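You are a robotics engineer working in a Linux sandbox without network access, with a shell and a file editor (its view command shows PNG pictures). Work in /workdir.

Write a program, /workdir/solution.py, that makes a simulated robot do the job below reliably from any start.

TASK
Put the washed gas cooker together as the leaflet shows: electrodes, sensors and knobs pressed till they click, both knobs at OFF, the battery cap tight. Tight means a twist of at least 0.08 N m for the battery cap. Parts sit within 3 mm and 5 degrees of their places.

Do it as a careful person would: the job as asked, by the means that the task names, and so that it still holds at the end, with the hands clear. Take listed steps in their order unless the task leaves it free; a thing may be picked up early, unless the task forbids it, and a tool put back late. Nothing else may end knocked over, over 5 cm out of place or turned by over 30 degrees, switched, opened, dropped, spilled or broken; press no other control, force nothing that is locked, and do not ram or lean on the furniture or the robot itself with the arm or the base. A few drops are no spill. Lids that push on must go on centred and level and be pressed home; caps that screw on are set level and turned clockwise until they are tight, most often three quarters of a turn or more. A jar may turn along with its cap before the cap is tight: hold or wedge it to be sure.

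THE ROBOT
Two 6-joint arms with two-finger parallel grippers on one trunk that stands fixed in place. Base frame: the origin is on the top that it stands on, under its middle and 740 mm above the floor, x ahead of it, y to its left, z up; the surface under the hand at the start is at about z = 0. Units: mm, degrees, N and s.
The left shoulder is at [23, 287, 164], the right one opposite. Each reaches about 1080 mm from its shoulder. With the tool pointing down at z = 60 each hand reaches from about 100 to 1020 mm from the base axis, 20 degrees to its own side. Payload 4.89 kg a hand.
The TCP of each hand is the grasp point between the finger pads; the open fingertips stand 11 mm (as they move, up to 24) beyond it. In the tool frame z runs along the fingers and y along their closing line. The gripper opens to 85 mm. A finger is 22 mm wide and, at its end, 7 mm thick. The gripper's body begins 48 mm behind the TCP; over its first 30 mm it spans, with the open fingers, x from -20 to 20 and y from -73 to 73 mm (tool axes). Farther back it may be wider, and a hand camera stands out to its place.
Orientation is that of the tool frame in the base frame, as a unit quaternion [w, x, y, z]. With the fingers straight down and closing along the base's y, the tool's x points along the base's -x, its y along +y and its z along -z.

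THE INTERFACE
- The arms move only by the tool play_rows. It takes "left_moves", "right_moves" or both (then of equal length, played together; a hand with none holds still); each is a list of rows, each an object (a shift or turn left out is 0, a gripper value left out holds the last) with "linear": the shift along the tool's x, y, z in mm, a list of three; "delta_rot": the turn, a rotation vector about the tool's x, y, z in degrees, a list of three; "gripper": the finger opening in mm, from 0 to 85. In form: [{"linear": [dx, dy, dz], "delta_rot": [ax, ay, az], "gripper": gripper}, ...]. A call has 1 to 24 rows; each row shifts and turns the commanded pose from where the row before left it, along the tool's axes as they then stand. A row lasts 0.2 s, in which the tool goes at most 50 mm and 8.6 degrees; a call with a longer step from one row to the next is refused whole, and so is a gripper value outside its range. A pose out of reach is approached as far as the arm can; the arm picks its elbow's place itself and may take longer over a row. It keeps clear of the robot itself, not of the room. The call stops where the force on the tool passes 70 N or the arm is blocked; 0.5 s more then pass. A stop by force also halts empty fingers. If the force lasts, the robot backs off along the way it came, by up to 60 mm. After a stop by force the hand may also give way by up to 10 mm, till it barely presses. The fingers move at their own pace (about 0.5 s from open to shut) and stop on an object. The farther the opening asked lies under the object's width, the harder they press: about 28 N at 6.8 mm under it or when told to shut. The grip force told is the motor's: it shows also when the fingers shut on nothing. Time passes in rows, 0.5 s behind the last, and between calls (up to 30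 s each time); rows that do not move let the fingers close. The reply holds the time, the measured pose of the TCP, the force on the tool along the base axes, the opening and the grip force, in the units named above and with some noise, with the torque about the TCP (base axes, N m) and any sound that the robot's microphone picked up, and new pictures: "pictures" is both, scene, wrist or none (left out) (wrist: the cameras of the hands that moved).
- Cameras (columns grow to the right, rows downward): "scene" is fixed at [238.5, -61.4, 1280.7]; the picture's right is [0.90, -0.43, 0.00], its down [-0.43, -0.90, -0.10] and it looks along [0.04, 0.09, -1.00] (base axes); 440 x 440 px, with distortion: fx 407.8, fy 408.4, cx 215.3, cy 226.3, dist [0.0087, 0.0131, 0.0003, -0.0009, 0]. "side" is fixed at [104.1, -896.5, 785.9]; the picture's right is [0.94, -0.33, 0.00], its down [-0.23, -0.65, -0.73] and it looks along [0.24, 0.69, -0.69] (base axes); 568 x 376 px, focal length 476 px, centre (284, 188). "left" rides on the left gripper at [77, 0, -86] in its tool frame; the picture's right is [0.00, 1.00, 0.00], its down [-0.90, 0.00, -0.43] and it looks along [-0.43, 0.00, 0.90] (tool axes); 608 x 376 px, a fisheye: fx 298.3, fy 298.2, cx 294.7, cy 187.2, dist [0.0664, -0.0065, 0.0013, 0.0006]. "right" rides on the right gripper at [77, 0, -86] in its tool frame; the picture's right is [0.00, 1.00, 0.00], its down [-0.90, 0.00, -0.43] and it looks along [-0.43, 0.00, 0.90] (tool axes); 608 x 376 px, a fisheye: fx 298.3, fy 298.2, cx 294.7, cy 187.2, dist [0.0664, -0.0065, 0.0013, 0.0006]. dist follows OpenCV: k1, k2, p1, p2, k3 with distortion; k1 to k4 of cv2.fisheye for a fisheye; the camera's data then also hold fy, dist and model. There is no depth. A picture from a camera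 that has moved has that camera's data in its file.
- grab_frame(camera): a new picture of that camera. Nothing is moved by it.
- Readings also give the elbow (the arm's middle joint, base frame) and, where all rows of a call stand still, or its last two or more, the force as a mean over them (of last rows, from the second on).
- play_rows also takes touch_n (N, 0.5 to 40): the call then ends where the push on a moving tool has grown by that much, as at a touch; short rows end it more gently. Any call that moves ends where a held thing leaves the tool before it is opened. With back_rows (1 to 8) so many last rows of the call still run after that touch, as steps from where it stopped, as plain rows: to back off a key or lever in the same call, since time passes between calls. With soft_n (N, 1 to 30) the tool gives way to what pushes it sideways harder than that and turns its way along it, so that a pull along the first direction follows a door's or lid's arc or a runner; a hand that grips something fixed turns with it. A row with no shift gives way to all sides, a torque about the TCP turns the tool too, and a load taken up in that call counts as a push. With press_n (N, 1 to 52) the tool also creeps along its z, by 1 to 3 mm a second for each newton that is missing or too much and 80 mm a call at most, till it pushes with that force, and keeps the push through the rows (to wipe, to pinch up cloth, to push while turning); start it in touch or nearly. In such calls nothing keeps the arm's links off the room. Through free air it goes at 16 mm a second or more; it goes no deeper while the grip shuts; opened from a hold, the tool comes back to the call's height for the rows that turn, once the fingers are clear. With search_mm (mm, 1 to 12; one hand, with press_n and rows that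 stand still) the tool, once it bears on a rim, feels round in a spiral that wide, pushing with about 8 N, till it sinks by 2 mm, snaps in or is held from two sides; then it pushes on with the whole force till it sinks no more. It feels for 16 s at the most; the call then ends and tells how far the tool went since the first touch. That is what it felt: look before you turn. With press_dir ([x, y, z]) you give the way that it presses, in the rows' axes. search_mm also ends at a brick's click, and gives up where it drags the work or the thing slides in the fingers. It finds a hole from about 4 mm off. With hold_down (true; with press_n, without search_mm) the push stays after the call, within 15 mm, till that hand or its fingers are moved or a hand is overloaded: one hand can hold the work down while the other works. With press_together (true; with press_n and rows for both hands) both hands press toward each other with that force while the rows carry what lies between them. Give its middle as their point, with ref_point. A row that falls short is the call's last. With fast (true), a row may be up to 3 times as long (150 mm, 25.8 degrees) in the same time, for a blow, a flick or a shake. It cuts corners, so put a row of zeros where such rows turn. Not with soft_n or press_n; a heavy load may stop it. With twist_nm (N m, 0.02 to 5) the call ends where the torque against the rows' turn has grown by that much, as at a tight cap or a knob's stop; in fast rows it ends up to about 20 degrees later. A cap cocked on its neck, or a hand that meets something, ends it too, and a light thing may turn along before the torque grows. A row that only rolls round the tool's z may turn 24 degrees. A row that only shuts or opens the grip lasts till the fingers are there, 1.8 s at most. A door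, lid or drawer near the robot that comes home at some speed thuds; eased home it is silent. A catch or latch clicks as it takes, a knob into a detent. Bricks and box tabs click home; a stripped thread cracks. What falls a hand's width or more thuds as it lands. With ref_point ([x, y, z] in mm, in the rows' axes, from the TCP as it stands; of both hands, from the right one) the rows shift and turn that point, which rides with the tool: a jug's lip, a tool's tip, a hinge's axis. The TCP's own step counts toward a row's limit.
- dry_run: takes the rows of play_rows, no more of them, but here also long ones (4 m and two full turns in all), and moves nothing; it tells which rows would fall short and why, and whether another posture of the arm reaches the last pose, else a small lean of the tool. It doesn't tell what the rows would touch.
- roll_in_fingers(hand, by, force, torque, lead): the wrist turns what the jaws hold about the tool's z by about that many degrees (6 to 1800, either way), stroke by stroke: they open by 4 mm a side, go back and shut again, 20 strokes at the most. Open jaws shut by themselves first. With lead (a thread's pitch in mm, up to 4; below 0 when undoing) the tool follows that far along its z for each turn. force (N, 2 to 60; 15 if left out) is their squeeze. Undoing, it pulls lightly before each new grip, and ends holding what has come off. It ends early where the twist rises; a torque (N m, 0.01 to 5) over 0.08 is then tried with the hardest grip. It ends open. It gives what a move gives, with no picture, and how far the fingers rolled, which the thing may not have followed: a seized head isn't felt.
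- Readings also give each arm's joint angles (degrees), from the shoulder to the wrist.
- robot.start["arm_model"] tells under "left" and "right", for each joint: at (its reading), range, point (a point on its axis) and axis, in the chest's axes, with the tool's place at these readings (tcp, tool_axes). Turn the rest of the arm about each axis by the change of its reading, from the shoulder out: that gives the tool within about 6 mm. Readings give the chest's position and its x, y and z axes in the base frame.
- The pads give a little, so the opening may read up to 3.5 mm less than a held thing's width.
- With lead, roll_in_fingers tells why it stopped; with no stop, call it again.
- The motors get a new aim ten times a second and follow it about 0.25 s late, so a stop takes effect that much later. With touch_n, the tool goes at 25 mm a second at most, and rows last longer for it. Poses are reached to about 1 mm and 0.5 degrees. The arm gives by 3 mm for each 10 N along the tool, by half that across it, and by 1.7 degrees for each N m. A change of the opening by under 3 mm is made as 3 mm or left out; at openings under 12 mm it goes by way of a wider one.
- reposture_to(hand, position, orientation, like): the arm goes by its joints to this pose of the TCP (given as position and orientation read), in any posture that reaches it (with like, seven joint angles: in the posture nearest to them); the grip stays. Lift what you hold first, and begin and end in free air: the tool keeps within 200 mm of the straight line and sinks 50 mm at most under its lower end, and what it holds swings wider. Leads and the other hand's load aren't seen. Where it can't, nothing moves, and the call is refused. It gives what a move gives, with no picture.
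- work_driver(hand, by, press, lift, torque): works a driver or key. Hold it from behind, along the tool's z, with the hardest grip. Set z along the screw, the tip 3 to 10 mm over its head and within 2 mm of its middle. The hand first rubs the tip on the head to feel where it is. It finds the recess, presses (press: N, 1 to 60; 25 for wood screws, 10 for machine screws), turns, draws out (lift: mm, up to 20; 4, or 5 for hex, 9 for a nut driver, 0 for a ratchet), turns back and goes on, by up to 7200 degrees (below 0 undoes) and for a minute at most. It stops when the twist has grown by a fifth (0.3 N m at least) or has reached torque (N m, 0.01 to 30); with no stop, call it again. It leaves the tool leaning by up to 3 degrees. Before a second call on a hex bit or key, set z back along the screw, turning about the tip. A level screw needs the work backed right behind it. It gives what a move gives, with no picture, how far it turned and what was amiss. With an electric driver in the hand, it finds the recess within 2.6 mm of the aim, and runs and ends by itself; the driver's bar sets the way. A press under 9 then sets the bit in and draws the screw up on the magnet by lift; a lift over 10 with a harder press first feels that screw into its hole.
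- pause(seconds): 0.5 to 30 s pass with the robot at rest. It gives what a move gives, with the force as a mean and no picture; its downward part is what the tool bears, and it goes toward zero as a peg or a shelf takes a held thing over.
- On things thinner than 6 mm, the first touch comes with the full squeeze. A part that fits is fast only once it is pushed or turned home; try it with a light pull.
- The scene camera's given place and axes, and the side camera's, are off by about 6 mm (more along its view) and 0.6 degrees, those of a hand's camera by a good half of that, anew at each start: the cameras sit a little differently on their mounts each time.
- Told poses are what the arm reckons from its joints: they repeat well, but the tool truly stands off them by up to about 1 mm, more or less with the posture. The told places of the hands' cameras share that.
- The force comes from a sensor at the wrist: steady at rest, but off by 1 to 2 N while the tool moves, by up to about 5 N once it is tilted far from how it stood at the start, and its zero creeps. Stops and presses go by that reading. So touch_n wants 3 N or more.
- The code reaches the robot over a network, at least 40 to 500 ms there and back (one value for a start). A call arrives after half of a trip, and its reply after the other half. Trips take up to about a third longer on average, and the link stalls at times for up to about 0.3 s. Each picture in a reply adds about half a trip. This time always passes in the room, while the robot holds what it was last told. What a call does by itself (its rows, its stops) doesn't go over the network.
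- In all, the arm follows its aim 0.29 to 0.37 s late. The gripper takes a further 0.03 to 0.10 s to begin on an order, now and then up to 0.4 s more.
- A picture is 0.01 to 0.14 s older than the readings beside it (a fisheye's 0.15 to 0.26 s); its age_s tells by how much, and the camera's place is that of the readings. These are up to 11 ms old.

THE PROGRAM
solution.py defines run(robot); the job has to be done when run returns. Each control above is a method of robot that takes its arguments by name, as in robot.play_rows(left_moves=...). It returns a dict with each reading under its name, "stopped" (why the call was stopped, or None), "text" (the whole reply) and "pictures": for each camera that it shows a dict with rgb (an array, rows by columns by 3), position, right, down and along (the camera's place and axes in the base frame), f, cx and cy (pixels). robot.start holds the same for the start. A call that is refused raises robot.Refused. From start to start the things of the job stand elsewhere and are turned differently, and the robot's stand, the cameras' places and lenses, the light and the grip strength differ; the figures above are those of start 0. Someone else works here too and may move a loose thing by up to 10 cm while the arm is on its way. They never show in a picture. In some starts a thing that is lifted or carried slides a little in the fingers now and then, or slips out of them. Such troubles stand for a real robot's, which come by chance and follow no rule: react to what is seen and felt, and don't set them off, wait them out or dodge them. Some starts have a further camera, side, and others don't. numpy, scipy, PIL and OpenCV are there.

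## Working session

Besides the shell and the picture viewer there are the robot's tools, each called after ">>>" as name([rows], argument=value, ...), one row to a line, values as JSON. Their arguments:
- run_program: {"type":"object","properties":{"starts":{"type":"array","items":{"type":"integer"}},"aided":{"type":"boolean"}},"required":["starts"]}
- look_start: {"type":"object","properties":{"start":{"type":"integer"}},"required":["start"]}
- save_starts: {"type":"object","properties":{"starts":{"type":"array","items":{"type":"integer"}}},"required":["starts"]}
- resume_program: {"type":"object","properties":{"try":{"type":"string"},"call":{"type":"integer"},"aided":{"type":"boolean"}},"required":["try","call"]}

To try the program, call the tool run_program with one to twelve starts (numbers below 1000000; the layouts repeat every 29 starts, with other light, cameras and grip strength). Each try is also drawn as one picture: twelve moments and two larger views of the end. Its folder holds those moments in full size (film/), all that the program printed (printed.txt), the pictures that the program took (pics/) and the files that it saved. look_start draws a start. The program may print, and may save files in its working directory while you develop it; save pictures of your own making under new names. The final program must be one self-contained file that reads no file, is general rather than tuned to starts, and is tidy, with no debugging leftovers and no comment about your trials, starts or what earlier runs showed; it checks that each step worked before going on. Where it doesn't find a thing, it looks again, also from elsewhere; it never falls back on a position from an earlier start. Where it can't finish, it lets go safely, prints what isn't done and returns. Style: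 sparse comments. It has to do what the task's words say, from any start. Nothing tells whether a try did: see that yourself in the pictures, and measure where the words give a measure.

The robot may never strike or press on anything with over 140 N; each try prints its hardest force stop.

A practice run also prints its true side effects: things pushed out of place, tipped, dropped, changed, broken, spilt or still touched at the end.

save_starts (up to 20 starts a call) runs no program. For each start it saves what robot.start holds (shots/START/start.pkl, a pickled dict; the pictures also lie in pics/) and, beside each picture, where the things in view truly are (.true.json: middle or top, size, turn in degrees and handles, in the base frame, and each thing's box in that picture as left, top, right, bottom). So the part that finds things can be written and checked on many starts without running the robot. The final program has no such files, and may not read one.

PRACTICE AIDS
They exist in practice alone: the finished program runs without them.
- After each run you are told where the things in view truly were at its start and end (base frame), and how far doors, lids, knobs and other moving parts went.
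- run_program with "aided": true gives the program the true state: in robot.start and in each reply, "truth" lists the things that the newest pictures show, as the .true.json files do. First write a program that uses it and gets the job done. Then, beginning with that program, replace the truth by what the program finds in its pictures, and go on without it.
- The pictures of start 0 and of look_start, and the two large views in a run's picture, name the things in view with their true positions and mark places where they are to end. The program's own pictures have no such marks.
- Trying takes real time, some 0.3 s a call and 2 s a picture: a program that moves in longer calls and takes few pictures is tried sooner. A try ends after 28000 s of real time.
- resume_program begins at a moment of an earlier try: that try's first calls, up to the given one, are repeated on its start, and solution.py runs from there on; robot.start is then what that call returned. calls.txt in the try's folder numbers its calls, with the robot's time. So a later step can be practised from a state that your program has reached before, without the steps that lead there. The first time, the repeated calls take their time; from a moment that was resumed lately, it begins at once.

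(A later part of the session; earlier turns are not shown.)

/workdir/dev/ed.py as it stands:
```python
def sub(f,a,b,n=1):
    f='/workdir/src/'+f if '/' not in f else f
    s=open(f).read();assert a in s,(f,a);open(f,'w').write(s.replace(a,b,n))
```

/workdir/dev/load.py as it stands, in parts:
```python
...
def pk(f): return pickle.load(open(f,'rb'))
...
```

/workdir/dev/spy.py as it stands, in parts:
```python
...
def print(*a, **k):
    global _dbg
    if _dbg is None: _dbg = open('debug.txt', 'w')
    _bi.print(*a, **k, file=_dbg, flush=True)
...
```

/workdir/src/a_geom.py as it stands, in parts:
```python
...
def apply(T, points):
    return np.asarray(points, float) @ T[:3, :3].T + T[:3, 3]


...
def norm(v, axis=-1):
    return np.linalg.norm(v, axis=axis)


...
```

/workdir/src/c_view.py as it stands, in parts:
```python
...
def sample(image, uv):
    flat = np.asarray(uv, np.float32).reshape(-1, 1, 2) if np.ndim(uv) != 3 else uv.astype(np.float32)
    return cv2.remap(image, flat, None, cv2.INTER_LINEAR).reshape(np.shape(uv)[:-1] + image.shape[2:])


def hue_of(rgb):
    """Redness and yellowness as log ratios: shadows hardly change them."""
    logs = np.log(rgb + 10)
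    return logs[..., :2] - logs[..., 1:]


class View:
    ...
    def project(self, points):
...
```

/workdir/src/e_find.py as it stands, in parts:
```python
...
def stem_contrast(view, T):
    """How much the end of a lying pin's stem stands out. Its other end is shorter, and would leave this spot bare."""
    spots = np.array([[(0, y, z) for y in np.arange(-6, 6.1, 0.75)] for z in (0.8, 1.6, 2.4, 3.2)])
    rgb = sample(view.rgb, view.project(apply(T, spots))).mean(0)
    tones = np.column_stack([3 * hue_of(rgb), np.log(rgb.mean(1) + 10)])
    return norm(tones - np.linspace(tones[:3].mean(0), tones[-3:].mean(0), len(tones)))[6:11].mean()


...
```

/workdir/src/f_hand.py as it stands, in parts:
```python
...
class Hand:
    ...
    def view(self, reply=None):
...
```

```bash
cd /workdir && cat src/j_job.py
```

```text
# ---------------------------------------------------------------- the job

class Job:
    def __init__(self, robot):
        self.bench = Bench(robot)
        self.scout, self.tracker, self.planner = Scout(self.bench), Tracker(self.bench), Planner(self.bench)
        self.plan = None

    def assemble(self):
        self.scout.get_bearings()
        for seat in self.bench.seats:
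            self.fill(seat)

    def fill(self, seat):
        for attempt in range(24):
            self.bench.robot.mark(self, seat, attempt)  #D
            try:
                self.recover()
                if self.confirm(seat):
                    return
                self.plan = self.choose(seat)
                if self.look_closely():
                    self.take()
                    self.put(seat) if self.plan.direct else self.set_down()
            except (Trouble, self.bench.robot.Refused) as trouble:
                print(f'{seat.kind.name}: {trouble}')
            if self.tracker.fruitless >= 2:
                break
        raise Trouble(f'the {seat.kind.name} could not be fitted')

    def confirm(self, seat):
        """Whether a part sits in the seat as it should; one that has not clicked yet is pushed home first."""
        goal = self.bench.cooker @ seat.pose
        for thing in self.bench.loose:
            if thing.kind is seat.kind and thing.sits_at(goal):
                if thing.kind.clicks and not thing.fast and not thing.pushed:
                    self.push_home(thing)
                if thing.fast or not (thing.kind.clicks or thing.kind is BATTERY_CAP):
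                    thing.pose, thing.seated, seat.thing = goal, True, thing
                    return True
        return False

    def leave(self):
        """Puts down what the hands hold and takes them out of the way."""
        with suppress(Trouble, self.bench.robot.Refused):
            self.recover()
        for hand in self.bench.hands if self.bench.cooker is not None else ():
            with suppress(Trouble, self.bench.robot.Refused):
                self.bench.park(hand)

    def choose(self, seat):
        """Plans for the handiest part of the seat's kind; one that has strayed onto the cooker comes first."""
        bench, planner = self.bench, self.planner
        goal = bench.cooker @ seat.pose
        things = [thing for thing in bench.loose if thing.kind is seat.kind]
        if not things:
            self.tracker.search_everywhere(seat.kind)
            raise Trouble('it had to be sought')
        things = [thing for thing in things if bench.over_cooker(thing.middle)] or things
        right_way_up = [thing for thing in things if not thing.overturned]
        plans = list(filter(None, (planner.direct(thing, goal) for thing in right_way_up if not thing.perched)))
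        if all(plan.cost > 36 for plan in plans):
            plans += filter(None, (planner.by_way_of_table(thing, goal) for thing in right_way_up))
        for way in planner.turning_over, planner.clearing:
            plans = plans or list(filter(None, map(way, things)))
        if not plans:
            self.tracker.seek_again(things[0])
            raise Trouble('there is no room to grip it')
        plan = min(plans, key=lambda plan: plan.cost + 12 * (not plan.direct)).adopt()
        print('  plan', 'direct' if plan.direct else 'shift', plan.hand.side, np.round(plan.thing.middle), 'tilt', round(tilt_of(plan.thing.pose)), round(plan.hold.cost, 1), round(plan.hold.width), plan.hold.back, np.round(rotvec_of(plan.start @ plan.hold.pose)), round(plan.cost, 1), np.round(plan.end[:3, 3]), round(tilt_of(plan.end)))  #D
        return plan

    def recover(self):
        """Empties the hands after a step that failed."""
        for hand in self.bench.hands:
            thing = hand.held
            if thing and hand.lost:
                thing.pose = hand.wake @ hand.in_hand
                hand.carry(None)
                print('  LOST at', np.round(thing.middle))  #D
                hand.straight(shift(z=np.clip(150 - hand.aim[2, 3], 1, 40)) @ hand.aim)
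                self.tracker.hunt(thing)
            elif thing:
                self.plan.end = self.planner.somewhere(self.plan)
                self.set_down()

    # ------------------------------------------------------------ taking a part

    def look_closely(self):
        """Measures where the part is and leaves the open hand before it; tells whether the plan still holds."""
        thing, hand, hold = self.plan.thing, self.plan.hand, self.plan.hold
        kind, back = thing.kind, hold.pose @ shift(z=-hold.back)
        self.bench.park(hand.other)
        view = thing.lying and self.scout.look_down_on(hand, thing.middle, thing.pose @ back)
        view = view or self.bench.travel(hand, thing.pose @ back, hold.opening, look=True)
        view = view if self.bench.over_cooker(thing.middle, 20) else self.scout.of_table(view)
        if thing.lying:
            T, met = self.scout.spot(thing, view)
        else:
            T, met, _ = refine([view], thing.edges, thing.pose, (3, 3, 0, 0, 0, 10 * (kind is PAN_SUPPORT)),
                               (8, 5, 3, 2, 1.5, 1.5))
        if kind is KNOB and self.plan.direct:
            T, seen = line_up_knob(view, T)
            print('  line', round(seen, 2))  #D
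            met *= seen > 0.4
        print('  look', np.round(T[:3, 3], 1), np.round(gap(T, thing.pose), 1), met and round(met, 2), np.round(judge.last[0], 2) if thing.lying else '', thing.doubted)  #D
        if (met or 0) > (0.3 if thing.lying else 0.4):
            thing.pose = T
        elif not thing.doubted:
            self.tracker.seek_again(thing)
            for other in self.bench.loose:
                other.doubted |= other.kind is kind and norm(other.middle - thing.middle) < 4
            return False
        if gap(thing.pose, self.plan.start)[1] > 15 or np.isinf(self.planner.ease(hand, thing, hold, [thing.pose])[0]):
            return False
        if thing.lying:
            self.bench.travel(hand, thing.pose @ back, hold.opening)
        return True

    def take(self):
        thing, hand, hold = self.plan.thing, self.plan.hand, self.plan.hold
        G = thing.pose @ hold.pose
        self.reach_down(G)
        hand.grip(0)
        print('  shut', np.round((inverse(G) @ hand.pose)[:3, 3], 1), hand.force, hand.width)  #D
        hand.carry(thing, shift(*-(inverse(G) @ hand.pose)[:3, 3] * [1, 0, 1]) @ inverse(hold.carrying.pose))
        if hand.lost:
            self.let_go()
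            self.tracker.seek_again(thing)
            raise Trouble('it is not in the hand')
        height, weight = hand.pose[2, 3], hand.force[2]
        hanging, resting = (apply(T, thing.kind.corners())[:, 2].min() for T in (hand.pose @ hand.in_hand, thing.pose))
        hand.straight(shift(z=50 + max(resting - hanging - 15, 0)) @ hand.aim, 5, touch_n=10)
        print('  lifted', hand.force, hand.width, round(hand.pose[2, 3] - height))  #D
        if hand.lost:
            raise Trouble('it slipped out of the fingers')
        thing.fast = hand.pose[2, 3] < height + 10 and hand.force[2] < weight - 5
        if thing.fast:
            self.let_go()
            raise Trouble('it holds fast where it is')

    def reach_down(self, G):
        thing, hand, hold = self.plan.thing, self.plan.hand, self.plan.hold
        if thing.lying:
            hand.straight(shift(z=14) @ G, 12)
            hand.play(line(hand.aim, shift(z=-1 if thing.perched else -4) @ G, 1.2), touch_n=3)
        else:
            hand.straight(G @ shift(z=-min(thing.kind.shape.height + 8, 30, hold.back)))
            hand.play(line(hand.aim, G, 5), touch_n=5)
        print('  at', np.round((inverse(G) @ hand.pose)[:3, 3], 1), hand.force)  #D
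        if gap(G, hand.pose)[0] > 4.5:
            hand.straight(G @ shift(z=-hold.back))
            self.tracker.seek_again(thing)
            raise Trouble('the fingers met something')
        growth = fingertip(hold.width) - fingertip(hold.opening)
        if thing.lying and growth > 0.8:
            hand.play([hand.aim @ shift(z=-growth)])

    def let_go(self, **options):
        hand, hold = self.plan.hand, self.plan.hold
        hand.carry(None)
        hand.grip(hold.carrying.opening)
        return hand.straight(hand.aim @ shift(z=-hold.back), **options)

    def check_hold(self, view):
        """Measures how the part sits in the fingers: it may have slid down in them."""
        hand, kind = self.plan.hand, self.plan.thing.kind
        if hand.lost:
            raise Trouble('it slipped out of the fingers')
        T = hand.pose @ hand.in_hand
        if isinstance(kind, SpillRing):
            return self.check_hang(view)
        firm, met, _ = refine([view], kind.edges, T, (1.5, 0.5, 0.5, 0, 0, 0) if kind in PINS else (
            0.8, 0.8, 0.5, 0, 0, 2 * (kind is PAN_SUPPORT)))
        slid, met_slid = max((refine([view], kind.edges, shift(z=-drop) @ T, (0.5, 0.5, 1.5, 0, 0, 0))[:2]
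                              for drop in (3, 6)), key=lambda found: found[1])
        print('  in hand', np.round((inverse(T) @ firm)[:3, 3], 1), round(met, 2), 'slid', np.round((inverse(T) @ slid)[:3, 3], 1), round(met_slid, 2), hand.width)  #D
        if met_slid > met + 0.15 and slid[2, 3] < T[2, 3] - 1.5:
            firm, met = slid, met_slid
        if met > 0.4:
            hand.in_hand = inverse(hand.pose) @ firm

    def check_hang(self, view):
        """A spill ring may droop; it swings level again when it is set down."""
        hand, kind = self.plan.hand, self.plan.thing.kind
        pivot = shift(z=fingertip(5) - 5)

        def pose_of(x):
            return hand.pose @ pivot @ frame(x[:3], x[3:]) @ inverse(pivot) @ hand.in_hand

        x, met, _ = max((fit([view], kind.edges, pose_of, (0, 0, slid, droop, 0, 0), (1, 0.4, 2, 6, 4, 3))
                         for slid in (0, 4) for droop in (-5, 0, 5)), key=lambda found: found[1])
        print('  hang', np.round(x, 1), round(met, 2), hand.width)  #D
        if met > 0.45:
            hand.in_hand = shift(*x[:3]) @ hand.in_hand

    def set_down(self):
        hand, thing = self.plan.hand, self.plan.thing
        P = self.plan.end @ inverse(hand.in_hand)
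        self.bench.travel(hand, shift(z=45) @ P)
        if not hand.lost:
            hand.straight(shift(z=thing.kind.shape.radius * thing.lying + 10) @ P, 12)
            hand.play(line(hand.aim, shift(z=-3) @ P, 1.5), touch_n=3)
        print('  set down', np.round((hand.pose - P)[:3, 3], 1), hand.force, hand.width)  #D
        if hand.lost:
            raise Trouble('it slipped out of the fingers')
        was_askew = thing.perched and not thing.lying
        thing.pose, thing.doubted = self.plan.end, False
        self.let_go()
        if was_askew or thing.perched:
            self.tracker.hunt(thing)

    # ------------------------------------------------------------ fitting a part

    def local_cooker(self, view):
        """The cooker's pose as this hand sees it from here; it may have shifted under a push."""
        bench = self.bench
        view = view.without(*[apply(t.pose, piece) for t in bench.things if t.seated for piece in t.kind.pieces()])
        C, met, seen = refine([view], cooker_edges, bench.cooker, (1, 1, 0.5, 0.05, 0.05, 0.2), (3, 2, 1.5, 1.5))
        print('  cooker', np.round((C - bench.cooker)[:3, 3], 1), np.round(rotvec_of(inverse(bench.cooker) @ C), 2), round(met, 2), round(seen, 2))  #D
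        if met < 0.5:
            wide, better, _ = refine([view], cooker_edges, bench.cooker, (5, 5, 0, 0, 0, 2), (12, 8, 5, 3, 2, 1.5, 1.5))
            C = wide if better > met + 0.15 else C
        if gap(C, bench.cooker)[0] > 2.5:
            bench.move_cooker(upright(*C[:2, 3], bench.cooker[2, 3], heading_of(C[:3, 0])))
            print('  COOKER MOVED')  #D
        return C

    def put(self, seat):
        bench, hand, kind, thing = self.bench, self.plan.hand, seat.kind, self.plan.thing
        place = inverse(bench.cooker) @ self.plan.end
        for _ in range(3):
            view = bench.travel(hand, shift(z=kind.entry + 22) @ bench.cooker @ place @ inverse(hand.in_hand), look=True)
            self.check_hold(view)
            C = self.local_cooker(view.without(*[apply(hand.pose @ hand.in_hand, piece) for piece in kind.pieces()]))
            if self.lower(C @ place):
                break
            hand.straight(shift(z=kind.entry + 15) @ hand.aim, 6)
        else:
            raise Trouble('it does not go home')
        thing.fast, thing.pushed = hand.clicked or kind is BATTERY_CAP, False
        view = hand.view(self.let_go(rest=2, pictures='wrist'))
        C = self.local_cooker(view)
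        T, met, seen = refine([view], kind.edges, C @ place, (1, 1, 1, 2, 2, 3 * (kind is PAN_SUPPORT)))
        if kind is KNOB: T = line_up_knob(view, T)[0]  #D
        D = inverse(C @ place) @ T  #D
        print('  seated', np.round(D[:3, 3], 1), np.round(rotvec_of(D), 1), round(met, 2), round(seen, 2))  #D
        thing.pose = bench.cooker @ place
        if not thing.fast and (met < 0.4 or not Thing(kind, T).sits_at(C @ place)):
            self.tracker.hunt(thing, keep=True)

    def lower(self, goal):
        """Lowers the held part into its seat and presses it; tells whether it is in."""
        hand, kind = self.plan.hand, self.plan.thing.kind

        def short():
            if hand.lost:
                raise Trouble('it slipped out of the fingers')
            return (hand.pose @ hand.in_hand)[2, 3] - goal[2, 3]

        def say(what): print('  ' + what, np.round((hand.pose @ hand.in_hand - goal)[:3, 3], 1), hand.force, hand.width, hand.clicked)  #D
        P = goal @ inverse(hand.in_hand)
        hand.exactly(shift(z=kind.entry + 4) @ P, step=10)
        hand.clicked = False
        hand.play(line(hand.aim, shift(z=-4) @ P, 2 if kind.entry < 20 else 4), touch_n=4)
        say('down')  #D
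        if short() > 3 and kind in PINS:
            hand.press(kind.push, search_mm=4)
        else:
            hand.press(kind.push)
        say('pressed')  #D
        allowed = 8.5 if kind is BATTERY_CAP else 3
        if kind.clicks and hand.clicked:
            return True
        if kind in PINS:
            return short() < 5.5 and self.seen_at(goal)
        if short() > allowed:
            self.check_hold(hand.view())
        if short() > allowed:
            hand.press(max(kind.push, 9), search_mm=3)
            say('searched')  #D
        return short() < allowed and (kind is not BATTERY_CAP or self.screw())

    def seen_at(self, goal):
        """A pin may slide up in the fingers beside its hole, so the hand's height alone does not tell."""
        hand, kind = self.plan.hand, self.plan.thing.kind
        T, met, _ = refine([hand.view()], kind.edges, shift(z=1) @ goal, (1, 1, 1, 2, 2, 0))
        print('  seen at', np.round((T - goal)[:3, 3], 1), round(met, 2))  #D
        return met > 0.35 and Thing(kind, T).sits_at(goal)

    def push_home(self, thing):
        """Presses on a part's top with the end of one of the shut fingers until it clicks."""
        thing.pushed = True
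        top = shift(z=thing.kind.shape.height)
        holds = [Hold(top @ facing(0, lean) @ shift(y=3.5 * (thing.kind in PINS), z=-fingertip(0)), 0, 0, abs(lean))
                 for lean in (0, 8, -8)]
        for plan in self.planner.picks(thing, None, holds, 1):
            hand = plan.hand
            self.bench.park(hand.other)
            view = self.bench.travel(hand, shift(z=30) @ plan.start @ plan.hold.pose, 0, look=True)
            place = inverse(self.bench.cooker) @ plan.start @ plan.hold.pose
            P = self.local_cooker(view) @ place
            hand.exactly(shift(z=8) @ P, step=10)
            hand.clicked = False
            hand.play(line(hand.aim, shift(z=-4) @ P, 1.5), touch_n=4)
            print('  on top', np.round((hand.pose - P)[:3, 3], 1), hand.force)  #D
            for force in (32, 45):
                if not hand.clicked:
                    hand.press(force)
                    print('  pushed', np.round((hand.pose - P)[:3, 3], 1), hand.force, hand.clicked)  #D
            thing.fast = hand.clicked
            hand.straight(shift(z=35) @ hand.pose, 12)

    def screw(self):
        """Turns the cap until it is tight; one that jams early sits askew, and is undone again."""
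        hand, turned = self.plan.hand, 0
        for _ in range(6):
            reply = hand.roll(by=720, torque=0.18, lead=1.5)
            print('  rolled', np.round(hand.pose[2, 3], 1), reply.get('fingers rolled'), reply['stopped'])  #D
            turned += abs(reply['fingers rolled'])
            if reply['stopped'] and abs(reply['fingers rolled']) < 15:
                if turned > 270:
                    return True
                break
        hand.roll(by=-min(turned + 360, 1800), torque=0.6, lead=-1.5)
        hand.grip(0)
        return False


def run(robot):
    robot = Spy(robot)  #D
    job = Job(robot)
    robot.attach(job)  #D
    try:
        job.assemble()
    except (Trouble, robot.Refused) as trouble:
        left = [seat.kind.name for seat in job.bench.seats if not seat.thing]
        print(f'Stopped, as {trouble}. Not fitted: {", ".join(left)}.')
    job.leave()
    robot.finish(job)  #D
```

```bash
cd /workdir && cat src/i_plan.py src/f_hand.py
```

```text
# ---------------------------------------------------------------- choosing a grip

@dataclass
class Plan:
    """A hand takes a thing from the pose start to the pose end: to its seat if direct, else to a spot on the table."""
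    thing: Thing
    hand: Hand
    hold: Hold
    start: np.ndarray
    end: np.ndarray
    cost: float
    direct: bool = True

    def adopt(self):
        """A round thing is planned for in turned poses; this hands the turn over to the hold."""
        twist = inverse(self.thing.pose) @ self.start
        self.hold, self.start, self.end = self.hold.turned(twist), self.thing.pose, self.end @ inverse(twist)
        return self


class Planner:
    def __init__(self, bench):
        self.bench = bench

    def options(self, kind, holds):
        """Each hold for each hand, with a long or a short approach, and its cost; the cheapest first."""
        options = [(hold.cost + cost + 4 * (not hand.other.parked), replace(hold, back=back), hand) for hold in holds
                   for back, cost in ((kind.look_back, 0), (22, 12)) for hand in self.bench.ready_hands]
        return sorted(options, key=lambda option: option[0])

    def ease(self, hand, thing, hold, poses):
        """A cost for gripping the thing at each pose, with the ways there and back: infinite without room."""
        costs, ways = np.full(len(poses), np.inf), {}
        for i, T in enumerate(np.array(poses) @ hold.pose):
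            stops = T, T @ shift(z=-18), T @ shift(z=-hold.back), shift(z=50) @ T
            way = list(itertools.takewhile(lambda q: q is not None, map(hand.arm.joints, stops)))
            if len(way) == 4 and np.ptp(way, axis=0).max() < 60:
                ways[i] = way
        if ways:
            Q, room = np.array(list(ways.values())), self.bench.room(hand, thing, other_parked=True)
            balls = np.vstack([hand_balls(hold.width), hand_balls(hold.opening)[4:]])
            clear = arm_clearance(hand.arm, Q.reshape(-1, 6), balls, room, landing=True).reshape(-1, 4).min(1)
            roll = np.abs(Q[:, 0, 5])
            strain = roll / 70 + np.maximum(roll - 155, 0) / 2 + np.abs(Q[:, 0, 1]) / 30
            costs[list(ways)] = np.where(clear > 0.8, 40 / np.clip(clear, 0.8, 14) + strain, np.inf)
        return costs

    def direct(self, thing, goal, starts=None, start_costs=0):
        """The easiest way to take a thing, where it is or from one of the starts, to its goal. May be None."""
        kind, best = thing.kind, None
        starts = thing.turned() if starts is None else starts
        ends = np.array([goal @ turn(Z, a) for a in kind.turns])
        for cost, hold, hand in self.options(kind, kind.holds(Thing(kind, starts[0]))):
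            if best and cost + 6 > best.cost:
                break
            picks = self.ease(hand, thing, hold, starts) + start_costs
            if cost + picks.min() + 3 >= (best.cost if best else np.inf):
                continue
            places = self.ease(hand, thing, hold.carrying, shift(z=kind.drop) @ ends)
            keyed = kind is KNOB and len(starts) == len(ends)
            i, j = [np.argmin(picks + places)] * 2 if keyed else (np.argmin(picks), np.argmin(places))
            cost += picks[i] + places[j]
            if cost < (best.cost if best else np.inf):
                best = Plan(thing, hand, hold, starts[i], ends[j], cost)
        return best

    def free_spots(self, thing, near):
        """Places on the table with room round them (x, y, z, cost), the best first."""
        bench = self.bench
        grid = np.array(list(itertools.product(range(130, 700, 20), range(-520, 521, 20), [0])), float)
        grid[:, 1] += bench.cooker[1, 3]
        room = bench.room(bench.hands[0], thing, floor=-np.inf)
        room.balls = np.vstack([MAST] + [hand.arm.column + [0, 0, 0, 90] for hand in bench.hands])
        probes = np.column_stack([grid, np.full(len(grid), max(thing.kind.shape.radius, 17) + 20)])
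        room_left = room.clearance(probes[:, None]) + 20
        costs, spots = norm(grid - near) / 60 + np.maximum(45 - room_left, 0) / 2, []
        for i in np.argsort(costs):
            if len(spots) < 18 and room_left[i] > 12 and all(norm(grid[i] - spot[:3]) > 70 for spot in spots):
                spots.append(np.r_[grid[i], costs[i]])
        return np.reshape(spots, (-1, 4))

    def landings(self, plan, spots, tilt=0):
        """The poses in which the plan's hand can set its thing down on the spots, and their costs."""
        kind = plan.thing.kind
        rests = [LYING] if plan.thing.lying else [shift()]
        if tilt:
            fingers = plan.hold.pose[:3, 2]
            rests = [turn(Y, tilt) @ turn(Z, a - heading_of(fingers)) for a in (0, 180)]
        poses = np.array([upright(*spot[:3], yaw) @ kind.laid(rest)
                          for spot in spots for rest in rests for yaw in range(0, 360, 30)]).reshape(-1, 4, 4)
        costs = self.ease(plan.hand, plan.thing, plan.hold.carrying, shift(z=2.5 + kind.drop) @ poses)
        costs += np.repeat(spots[:, 3], 12 * len(rests))
        return poses[costs < np.inf], costs[costs < np.inf]

    def somewhere(self, plan):
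        """A pose on the table for a thing that the hand has to get rid of."""
        spots = self.free_spots(plan.thing, plan.hand.pose[:3, 3])
        for tilt in (0, 30, 60, 90, 180):
            poses, costs = self.landings(plan, spots, tilt)
            if len(poses):
                return poses[costs.argmin()]
        return plan.start

    def picks(self, thing, goal, holds, count):
        """The easiest ways to grip a thing."""
        picks, starts = [], thing.turned()
        for cost, hold, hand in self.options(thing.kind, holds):
            if len(picks) >= count and cost + 3 > picks[count - 1].cost:
                break
            costs = self.ease(hand, thing, hold, starts) + cost
            if costs.min() < np.inf:
                picks.append(Plan(thing, hand, hold, starts[costs.argmin()], goal, costs.min(), direct=False))
                picks.sort(key=lambda plan: plan.cost)
        return picks[:count]

    def by_way_of_table(self, thing, goal):
        """A way to move a thing to a spot on the table from which it can be taken to its goal. May be None."""
        spots = self.free_spots(thing, (thing.middle + goal[:3, 3]) / 2)
        picks = self.picks(thing, goal, thing.kind.shifting_holds(thing), 5)
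        if thing.lying and not picks:
            picks = self.picks(thing, goal, thing.kind.shifting_holds(thing, self.bench.rng), 5)
        for plan, some in itertools.product(picks, (spots[:6], spots[6:])):
            poses, costs = self.landings(plan, some)
            onward = len(poses) and self.direct(thing, goal, poses, costs)
            if onward:
                return replace(plan, end=onward.start, cost=plan.cost + onward.cost)
        return None

    def clearing(self, thing):
        """A way to take away a loose neighbour that leaves no room for the fingers. May be None."""
        def distance(other):
            return min(norm(thing.middle[:2] - post[:2]) - post[3] for post in other.kind.posts(other.pose))

        for other in sorted(self.bench.loose, key=distance):
            racked = isinstance(other.kind, Rod) and not other.lying and other.pose[2, 3] > 2
            if distance(other) < thing.kind.shape.radius + 50 and other is not thing and other.kind is not RACK and not racked:
                spots = self.free_spots(other, other.middle)
                spots = spots[norm(spots[:, :2] - thing.middle[:2]) > other.kind.shape.radius + 110]
                for plan in self.picks(other, None, other.kind.shifting_holds(other), 4):
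                    poses, costs = self.landings(plan, spots, 180 * other.overturned)
                    if len(poses):
                        return replace(plan, end=poses[costs.argmin()])
        return None

    def turning_over(self, thing):
        """A way to stand an overturned thing on its edge, leaning so that it falls right way up. May be None."""
        if thing.lying or tilt_of(thing.pose) < 25:
            return None
        spots = self.free_spots(thing, thing.middle)[:8]
        picks = self.picks(thing, None, thing.kind.shifting_holds(thing), 40)
        for tilt, plan in itertools.product((50, 62, 72, 90, 180), picks):
            poses, costs = self.landings(plan, spots, tilt)
            if len(poses) and (tilt < 180 or thing.pose[2, 3] > thing.kind.shape.height + 5):
                return replace(plan, end=poses[costs.argmin()])
        return None


# ---------------------------------------------------------------- driving a hand

PARKED = np.array([-22., -22, 55, 33, 90, 0])


class Hand:
    """One arm with its gripper and camera. Rows are relative to the commanded pose, aim; wake is where the hand
    was just before its last stop."""

    def __init__(self, robot, side, readings):
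        self.robot, self.side, self.readings = robot, side, readings
        self.arm = Arm(robot.start['arm_model'][side], np.array(robot.start['chest position']))
        self.aim = self.wake = self.first_pose = self.pose
        self.lever = -apply(inverse(View(robot.start['pictures'][side]).told), self.pose[:3, 3])
        self.mount, self.calibrated = np.zeros(6), False
        self.held = self.in_hand = self.other = None
        self.clicked = False

    def read(self, name):
        return self.readings[f'{self.side}_{name}']

    @property
    def pose(self):
        T = frame(self.read('position'))
        T[:3, :3] = Rotation.from_quat(np.roll(self.read('orientation'), -1)).as_matrix()
        return T

    @property
    def joints(self):
        return np.delete(self.read('joint angles'), 2)

    @property
    def parked(self):
        return np.abs(self.joints - PARKED).max() < 3

    @property
    def width(self):
        return self.read('width')

    @property
    def force(self):
        return np.array(self.read('contact_force'))

    @property
    def load(self):
        points = apply(self.in_hand, self.held.kind.hull()) if self.held else np.zeros((0, 3))
        return np.column_stack([points, np.zeros(len(points))])

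    @property
    def lost(self):
        """Whether the fingers have shut further than the held thing would let them."""
        return self.width < 0.5 * min(self.held.kind.thickness, 16)

    def carry(self, thing, in_hand=None):
        self.held, self.in_hand = thing, in_hand

    def balls(self, q=None):
        groups = self.arm.balls(self.joints if q is None else q, hand_balls(self.width))
        balls = np.vstack([g[0] for g in groups] + [self.arm.column])
        return balls[balls[:, 3] > 8]

    def note(self, reply):
        self.clicked |= any(sound in reply.get('heard', '') for sound in ('snap', 'click'))
        self.readings.update({k: v for k, v in reply.items() if k.startswith(('left_', 'right_'))})
        return reply

    def play(self, poses=(), rest=0, grip=None, **options):
        """Plays rows through the poses, then rests for some rows. It ends early at a stop."""
        poses = list(poses)
        poses += [poses[-1] if poses else self.aim] * rest
        for i in range(0, len(poses), 24):
            stations = [self.aim] + poses[i:i + 24]
            steps = [inverse(A) @ B for A, B in zip(stations, stations[1:])]
            rows = [{'linear': D[:3, 3].round(4).tolist(), 'delta_rot': rotvec_of(D).round(4).tolist()} for D in steps]
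            if grip is not None:
                rows[0]['gripper'] = float(np.clip(grip, 0, 85))
            given = {k: v for k, v in options.items() if k != 'pictures' or i + 24 >= len(poses)}
            reply = self.note(self.robot.play_rows(**{f'{self.side}_moves': rows}, **given))
            far, turned = gap(stations[-1], self.pose)
            if reply['stopped'] or far > 6 or turned > 4:
                self.aim = self.pose
                self.wake = stations[max(np.argmin([gap(T, self.aim)[0] for T in stations]) - 2, 0)]
                break
            self.aim = self.wake = stations[-1]
        return reply

    def settle(self):
        """In free air the commanded pose is where the hand is, but for a little scatter."""
        far, turned = gap(self.aim, self.pose)
        self.aim = between(self.aim, self.pose, 0.3 if far < 1.3 else 0.9, 0.2 if turned < 0.8 else 0.9)

    def grip(self, width):
        return self.play(rest=1, grip=width)

    def press(self, force, **options):
        """Presses straight down."""
        reply = self.play(rest=8, press_n=force, press_dir=(-self.aim[2, :3]).tolist(), **options)
        self.aim = self.pose
        return reply

    def roll(self, **options):
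        reply = self.note(self.robot.roll_in_fingers(hand=self.side, force=15, **options))
        self.aim = self.pose
        return reply

    def straight(self, goal, step=20, **options):
        reply = self.play(line(self.aim, goal, step), **options)
        if not reply['stopped'] and gap(goal, self.pose)[0] < 6:
            self.settle()
        return reply

    def exactly(self, goal, within=0.6, step=20):
        """Goes straight to a pose in free air, and once more if the hand came to rest beside it."""
        self.straight(goal, step, rest=1)
        for _ in range(3):
            far, turned = norm((self.pose - goal)[:2, 3]), gap(goal, self.pose)[1]
            if far < within and turned < 0.8:
                break
            self.play([shift(z=2.5) @ goal, goal], rest=1)
            self.settle()

    def follow(self, stations, goal, **options):
        """Goes along a joint-space path that ends at the pose goal, easing in and out."""
        dense = [self.arm.tool(q) for q in joint_path(stations, 0.4)[1:-1]] + [goal]
        gaps = np.array([gap(A, B) for A, B in zip([self.aim] + dense, dense)])
        used = np.cumsum(np.max(gaps / [44, 7.6], 1))
        marks = np.r_[0.4, np.linspace(1.1, used[-1] - 1.1, int(max(used[-1] - 2.2, 0) + 2)), used[-1] - 0.4]
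        marks = np.sort(marks[(marks > 0) & (marks < used[-1])])
        poses = [self.aim]
        for T in [dense[i] for i in np.searchsorted(used, marks)] + [goal]:
            poses += line(poses[-1], T, 49, 8.4)
        reply = self.play(poses[1:], **options)
        far, turned = gap(goal, self.pose)
        if far < 6 and turned < 4:
            self.settle()
        return reply

    def view(self, reply=None):
        if not reply or self.side not in reply['pictures']:
            reply = self.play(rest=2, pictures='wrist')
        view = View(reply['pictures'][self.side], self.pose)
        view.told[:3, 3] = view.tool[:3, 3] + view.told[:3, :3] @ self.lever  # so that camera and fingers agree
        view.remount(self.mount)
        view.hide_fingers(self.width)
        near, far, _ = self.arm.balls(self.joints, hand_balls(self.width))
        view.hide_balls(np.vstack([near[0], far[0, :6], self.arm.column, self.other.balls(), MAST]))
        return view
```

```bash
cd /workdir && cat dev/story.py dev/t30.py dev/ed.py; ls runs | head -100; du -sh runs; df -h /workdir | tail -1
```

```text
import sys,re,glob
def vec(l,i=0): return re.findall(r'\[([^\[\]]*)\]',l)[i].split()
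def iv(l,i=0): return ','.join(str(round(float(a))) for a in vec(l,i))
for run in sys.argv[1:]:
  for d in sorted(glob.glob('/workdir/runs/'+run),key=lambda s:int(s.split('start')[1])):
    print('#####',d.split('/')[-1]);rows=[];first=False
    for l in open(d+'/debug.txt'):
        l=l.rstrip()
        if l.startswith('=='):
            m=l.split('#');rows.append([m[0].split()[1],m[0].split()[-2][:5],m[1].split()[0],[]]);continue
        if not rows:
            if l.startswith('  missing') and '[]' not in l: print(l)
            continue
        o=rows[-1][3]
        if l.startswith('  plan'): o.append(l.split()[1][0].upper()+l.split()[2][0]+('/t'+l.split('tilt')[1].split()[0] if l.split('tilt')[1].split()[0] not in('0','90') else '')+('>'+l.split()[-1] if l.split()[-1] not in('0','90') else ''))
        elif l.startswith('  look'):
            m=l.split(']')[2].split()[0]
            if m=='None' or float(m)<.42: o.append('look'+m)
        elif l.startswith('  INJECT'): o.append('INJ')
        elif 'left the tool' in l: o.append('DROP')
        elif 'passes' in l or 'blocked' in l: o.append('STOP')
        elif l.startswith('  hunt'): first=True;o.append('ex' if 'examine' in l else 'COMB');comb='comb' in l.split()[1]
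        elif l.startswith('  fallen?') and first and not comb: first=False;o[-1]+='('+iv(l)+' t'+l.split('tilt')[1].split()[0]+' '+l.split('tilt')[1].split()[1]+')'
        elif l.startswith('  missing'): o.append('srch'+('' if '[]' in l else '!'))
        elif l.startswith('  pressed'):
            if abs(float(vec(l)[2]))>3 and l.endswith('False') and rows[-1][0]!='19': o.append('pr'+vec(l)[2])
        elif l.startswith('  searched'): o.append('sp'+vec(l)[2])
        elif l.startswith('  seen at'): o.append('seen'+l.split()[-1])
        elif l.startswith('  pushed'): o.append('push'+l[-5:].strip()[0])
        elif l.startswith('  seated'): o.append('ok' if float(l.split()[-2])>.42 else 'ok?'+l.split()[-2])
        elif l.startswith('  set down'): o.append('sd')
        elif l.startswith('  COOKER'): o.append('CM')
        elif l.startswith('SKIP'): o.append('SKIP')
        elif not l.startswith((' ','END')): o.append('<'+l.split(': ')[-1].replace('there is ','').replace('it slipped out of the fingers','slip').replace('no room to grip it','room').replace('was stopped on its way','stop').replace('the left arm ','').replace('the right arm ','')[:22]+'>')
    last=None;out=[]
    for i,k,n,o in rows:
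        if i!=last: out.append([f'{i} {k} #{n}:'])
        t=' '.join(o);t=re.sub(r'(INJ|DROP) <(stop|slip)>',r'\1',t)
        out[-1].append(t);last=i
    for o in out:
        t=' | '.join(o[1:])
        if not re.fullmatch(r'((S[lr] sd|[DS][lr]) \| )*D[lr] ok',t): print(o[0],t[:420])
import sys,time; sys.path.insert(0,'/workdir/dev')
from load import *
run=sys.argv[1];kind=KINDS[sys.argv[2]];p=np.array(sys.argv[3].split(','),float);n0=int(sys.argv[4])
V=[v for v in logviews(readlog(run),recalibrate(run)) if v.n>=n0 and v.shows(p[None])[0]]
V=sorted(V,key=lambda v:norm(v.eye-p))[:4]
b,seat=bench_at(run);print([(v.n,(v.eye-p).round()) for v in V])
tr=Tracker(b);t0=time.time();F=tr.fallen(kind,V,p[:2]+[30,-20]);print(time.time()-t0)
if os.path.exists('/tmp/a.png'): os.remove('/tmp/a.png')
t=F[0];grid([label(overlay(tr.unexplained(v),t.pose,kind.edges(apply(inverse(t.pose),v.eye)),2.5,(100,75),mask=True),str(v.n)) for v in V],2)
def sub(f,a,b,n=1):
    f='/workdir/src/'+f if '/' not in f else f
    s=open(f).read();assert a in s,(f,a);open(f,'w').write(s.replace(a,b,n))
003_start0
004_start0
005_start0
006_start0
007_start0
008_start0
009_start0
010_start0
011_start0
012_start0
013_start0
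014_start0
014_start20
014_start8
014_start9
015_start1
015_start10
015_start11
015_start12
015_start13
015_start2
015_start3
015_start4
015_start5
015_start6
015_start7
015_start9
016_start1
016_start2
016_start3
016_start4
016_start5
016_start6
017_start1
017_start2
017_start3
017_start4
017_start5
017_start6
018_start10
018_start11
018_start12
018_start13
018_start14
018_start15
018_start16
018_start3
018_start5
018_start7
018_start8
018_start9
019_start0
020_start12
020_start13
020_start16
020_start3
020_start4
020_start6
5.2G	runs
/dev/vda        252G  7.0G   75G   9% /
```

```bash
cd /workdir && python3 - <<'E'
import sys; sys.path.insert(0,'dev')
from ed import sub
sub('e_find.py','''    spots = np.array([[(0, y, z) for y in np.arange(-6, 6.1, 0.75)] for z in (0.8, 1.6, 2.4, 3.2)])
    rgb = sample(view.rgb, view.project(apply(T, spots))).mean(0)
    tones = np.column_stack([3 * hue_of(rgb), np.log(rgb.mean(1) + 10)])
    return norm(tones - np.linspace(tones[:3].mean(0), tones[-3:].mean(0), len(tones)))[6:11].mean()
''','''    def across(heights):
        spots = np.array([[(0, y, z) for y in np.arange(-6, 6.1, 0.75)] for z in heights])
        rgb = sample(view.rgb, view.project(apply(T, spots))).mean(0)
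        tones = np.column_stack([3 * hue_of(rgb), np.log(rgb.mean(1) + 10)])
        return tones - np.linspace(tones[:3].mean(0), tones[-3:].mean(0), len(tones))

    stem, beyond = across((1, 1.8, 2.6, 3.4)), across((-3, -2.2, -1.4))
    return min(norm(stem)[6:11].mean(), norm((stem - beyond)[7:10].mean(0)))
''')
E
cat > /tmp/chk.py <<'E'
import sys; sys.path.insert(0,'/workdir/dev')
from load import *
D=pk('/tmp/stems.pk');zs=np.arange(-3,12,.8)
def across(r):
    rgb=r.mean(0);t=np.column_stack([3*hue_of(rgb),np.log(rgb.mean(1)+10)]);return t-np.linspace(t[:3].mean(0),t[-3:].mean(0),len(t))
def m(r):
    s,b=across(r[(zs>.8)&(zs<3.5)]),across(r[zs<-1.2]);return min(norm(s)[6:11].mean(),norm((s-b)[7:10].mean(0)))
for run,k,p,d,dist,pair in D:
    a=[x[0]*.8+m(x[1]) for x in pair];right=int(pair[1][2]<pair[0][2])
    if a[right]-a[1-right]<.05: print(run,k,p,round(dist),np.round(a,2),right,[round(x[2],1) for x in pair])
print(len(D))
E
python3 /tmp/chk.py
```

```text
018_start9 flame sensor [165. 479.   4.] 358 [0.9  0.96] 0 [np.float64(1.4), np.float64(2.4)]
108
```

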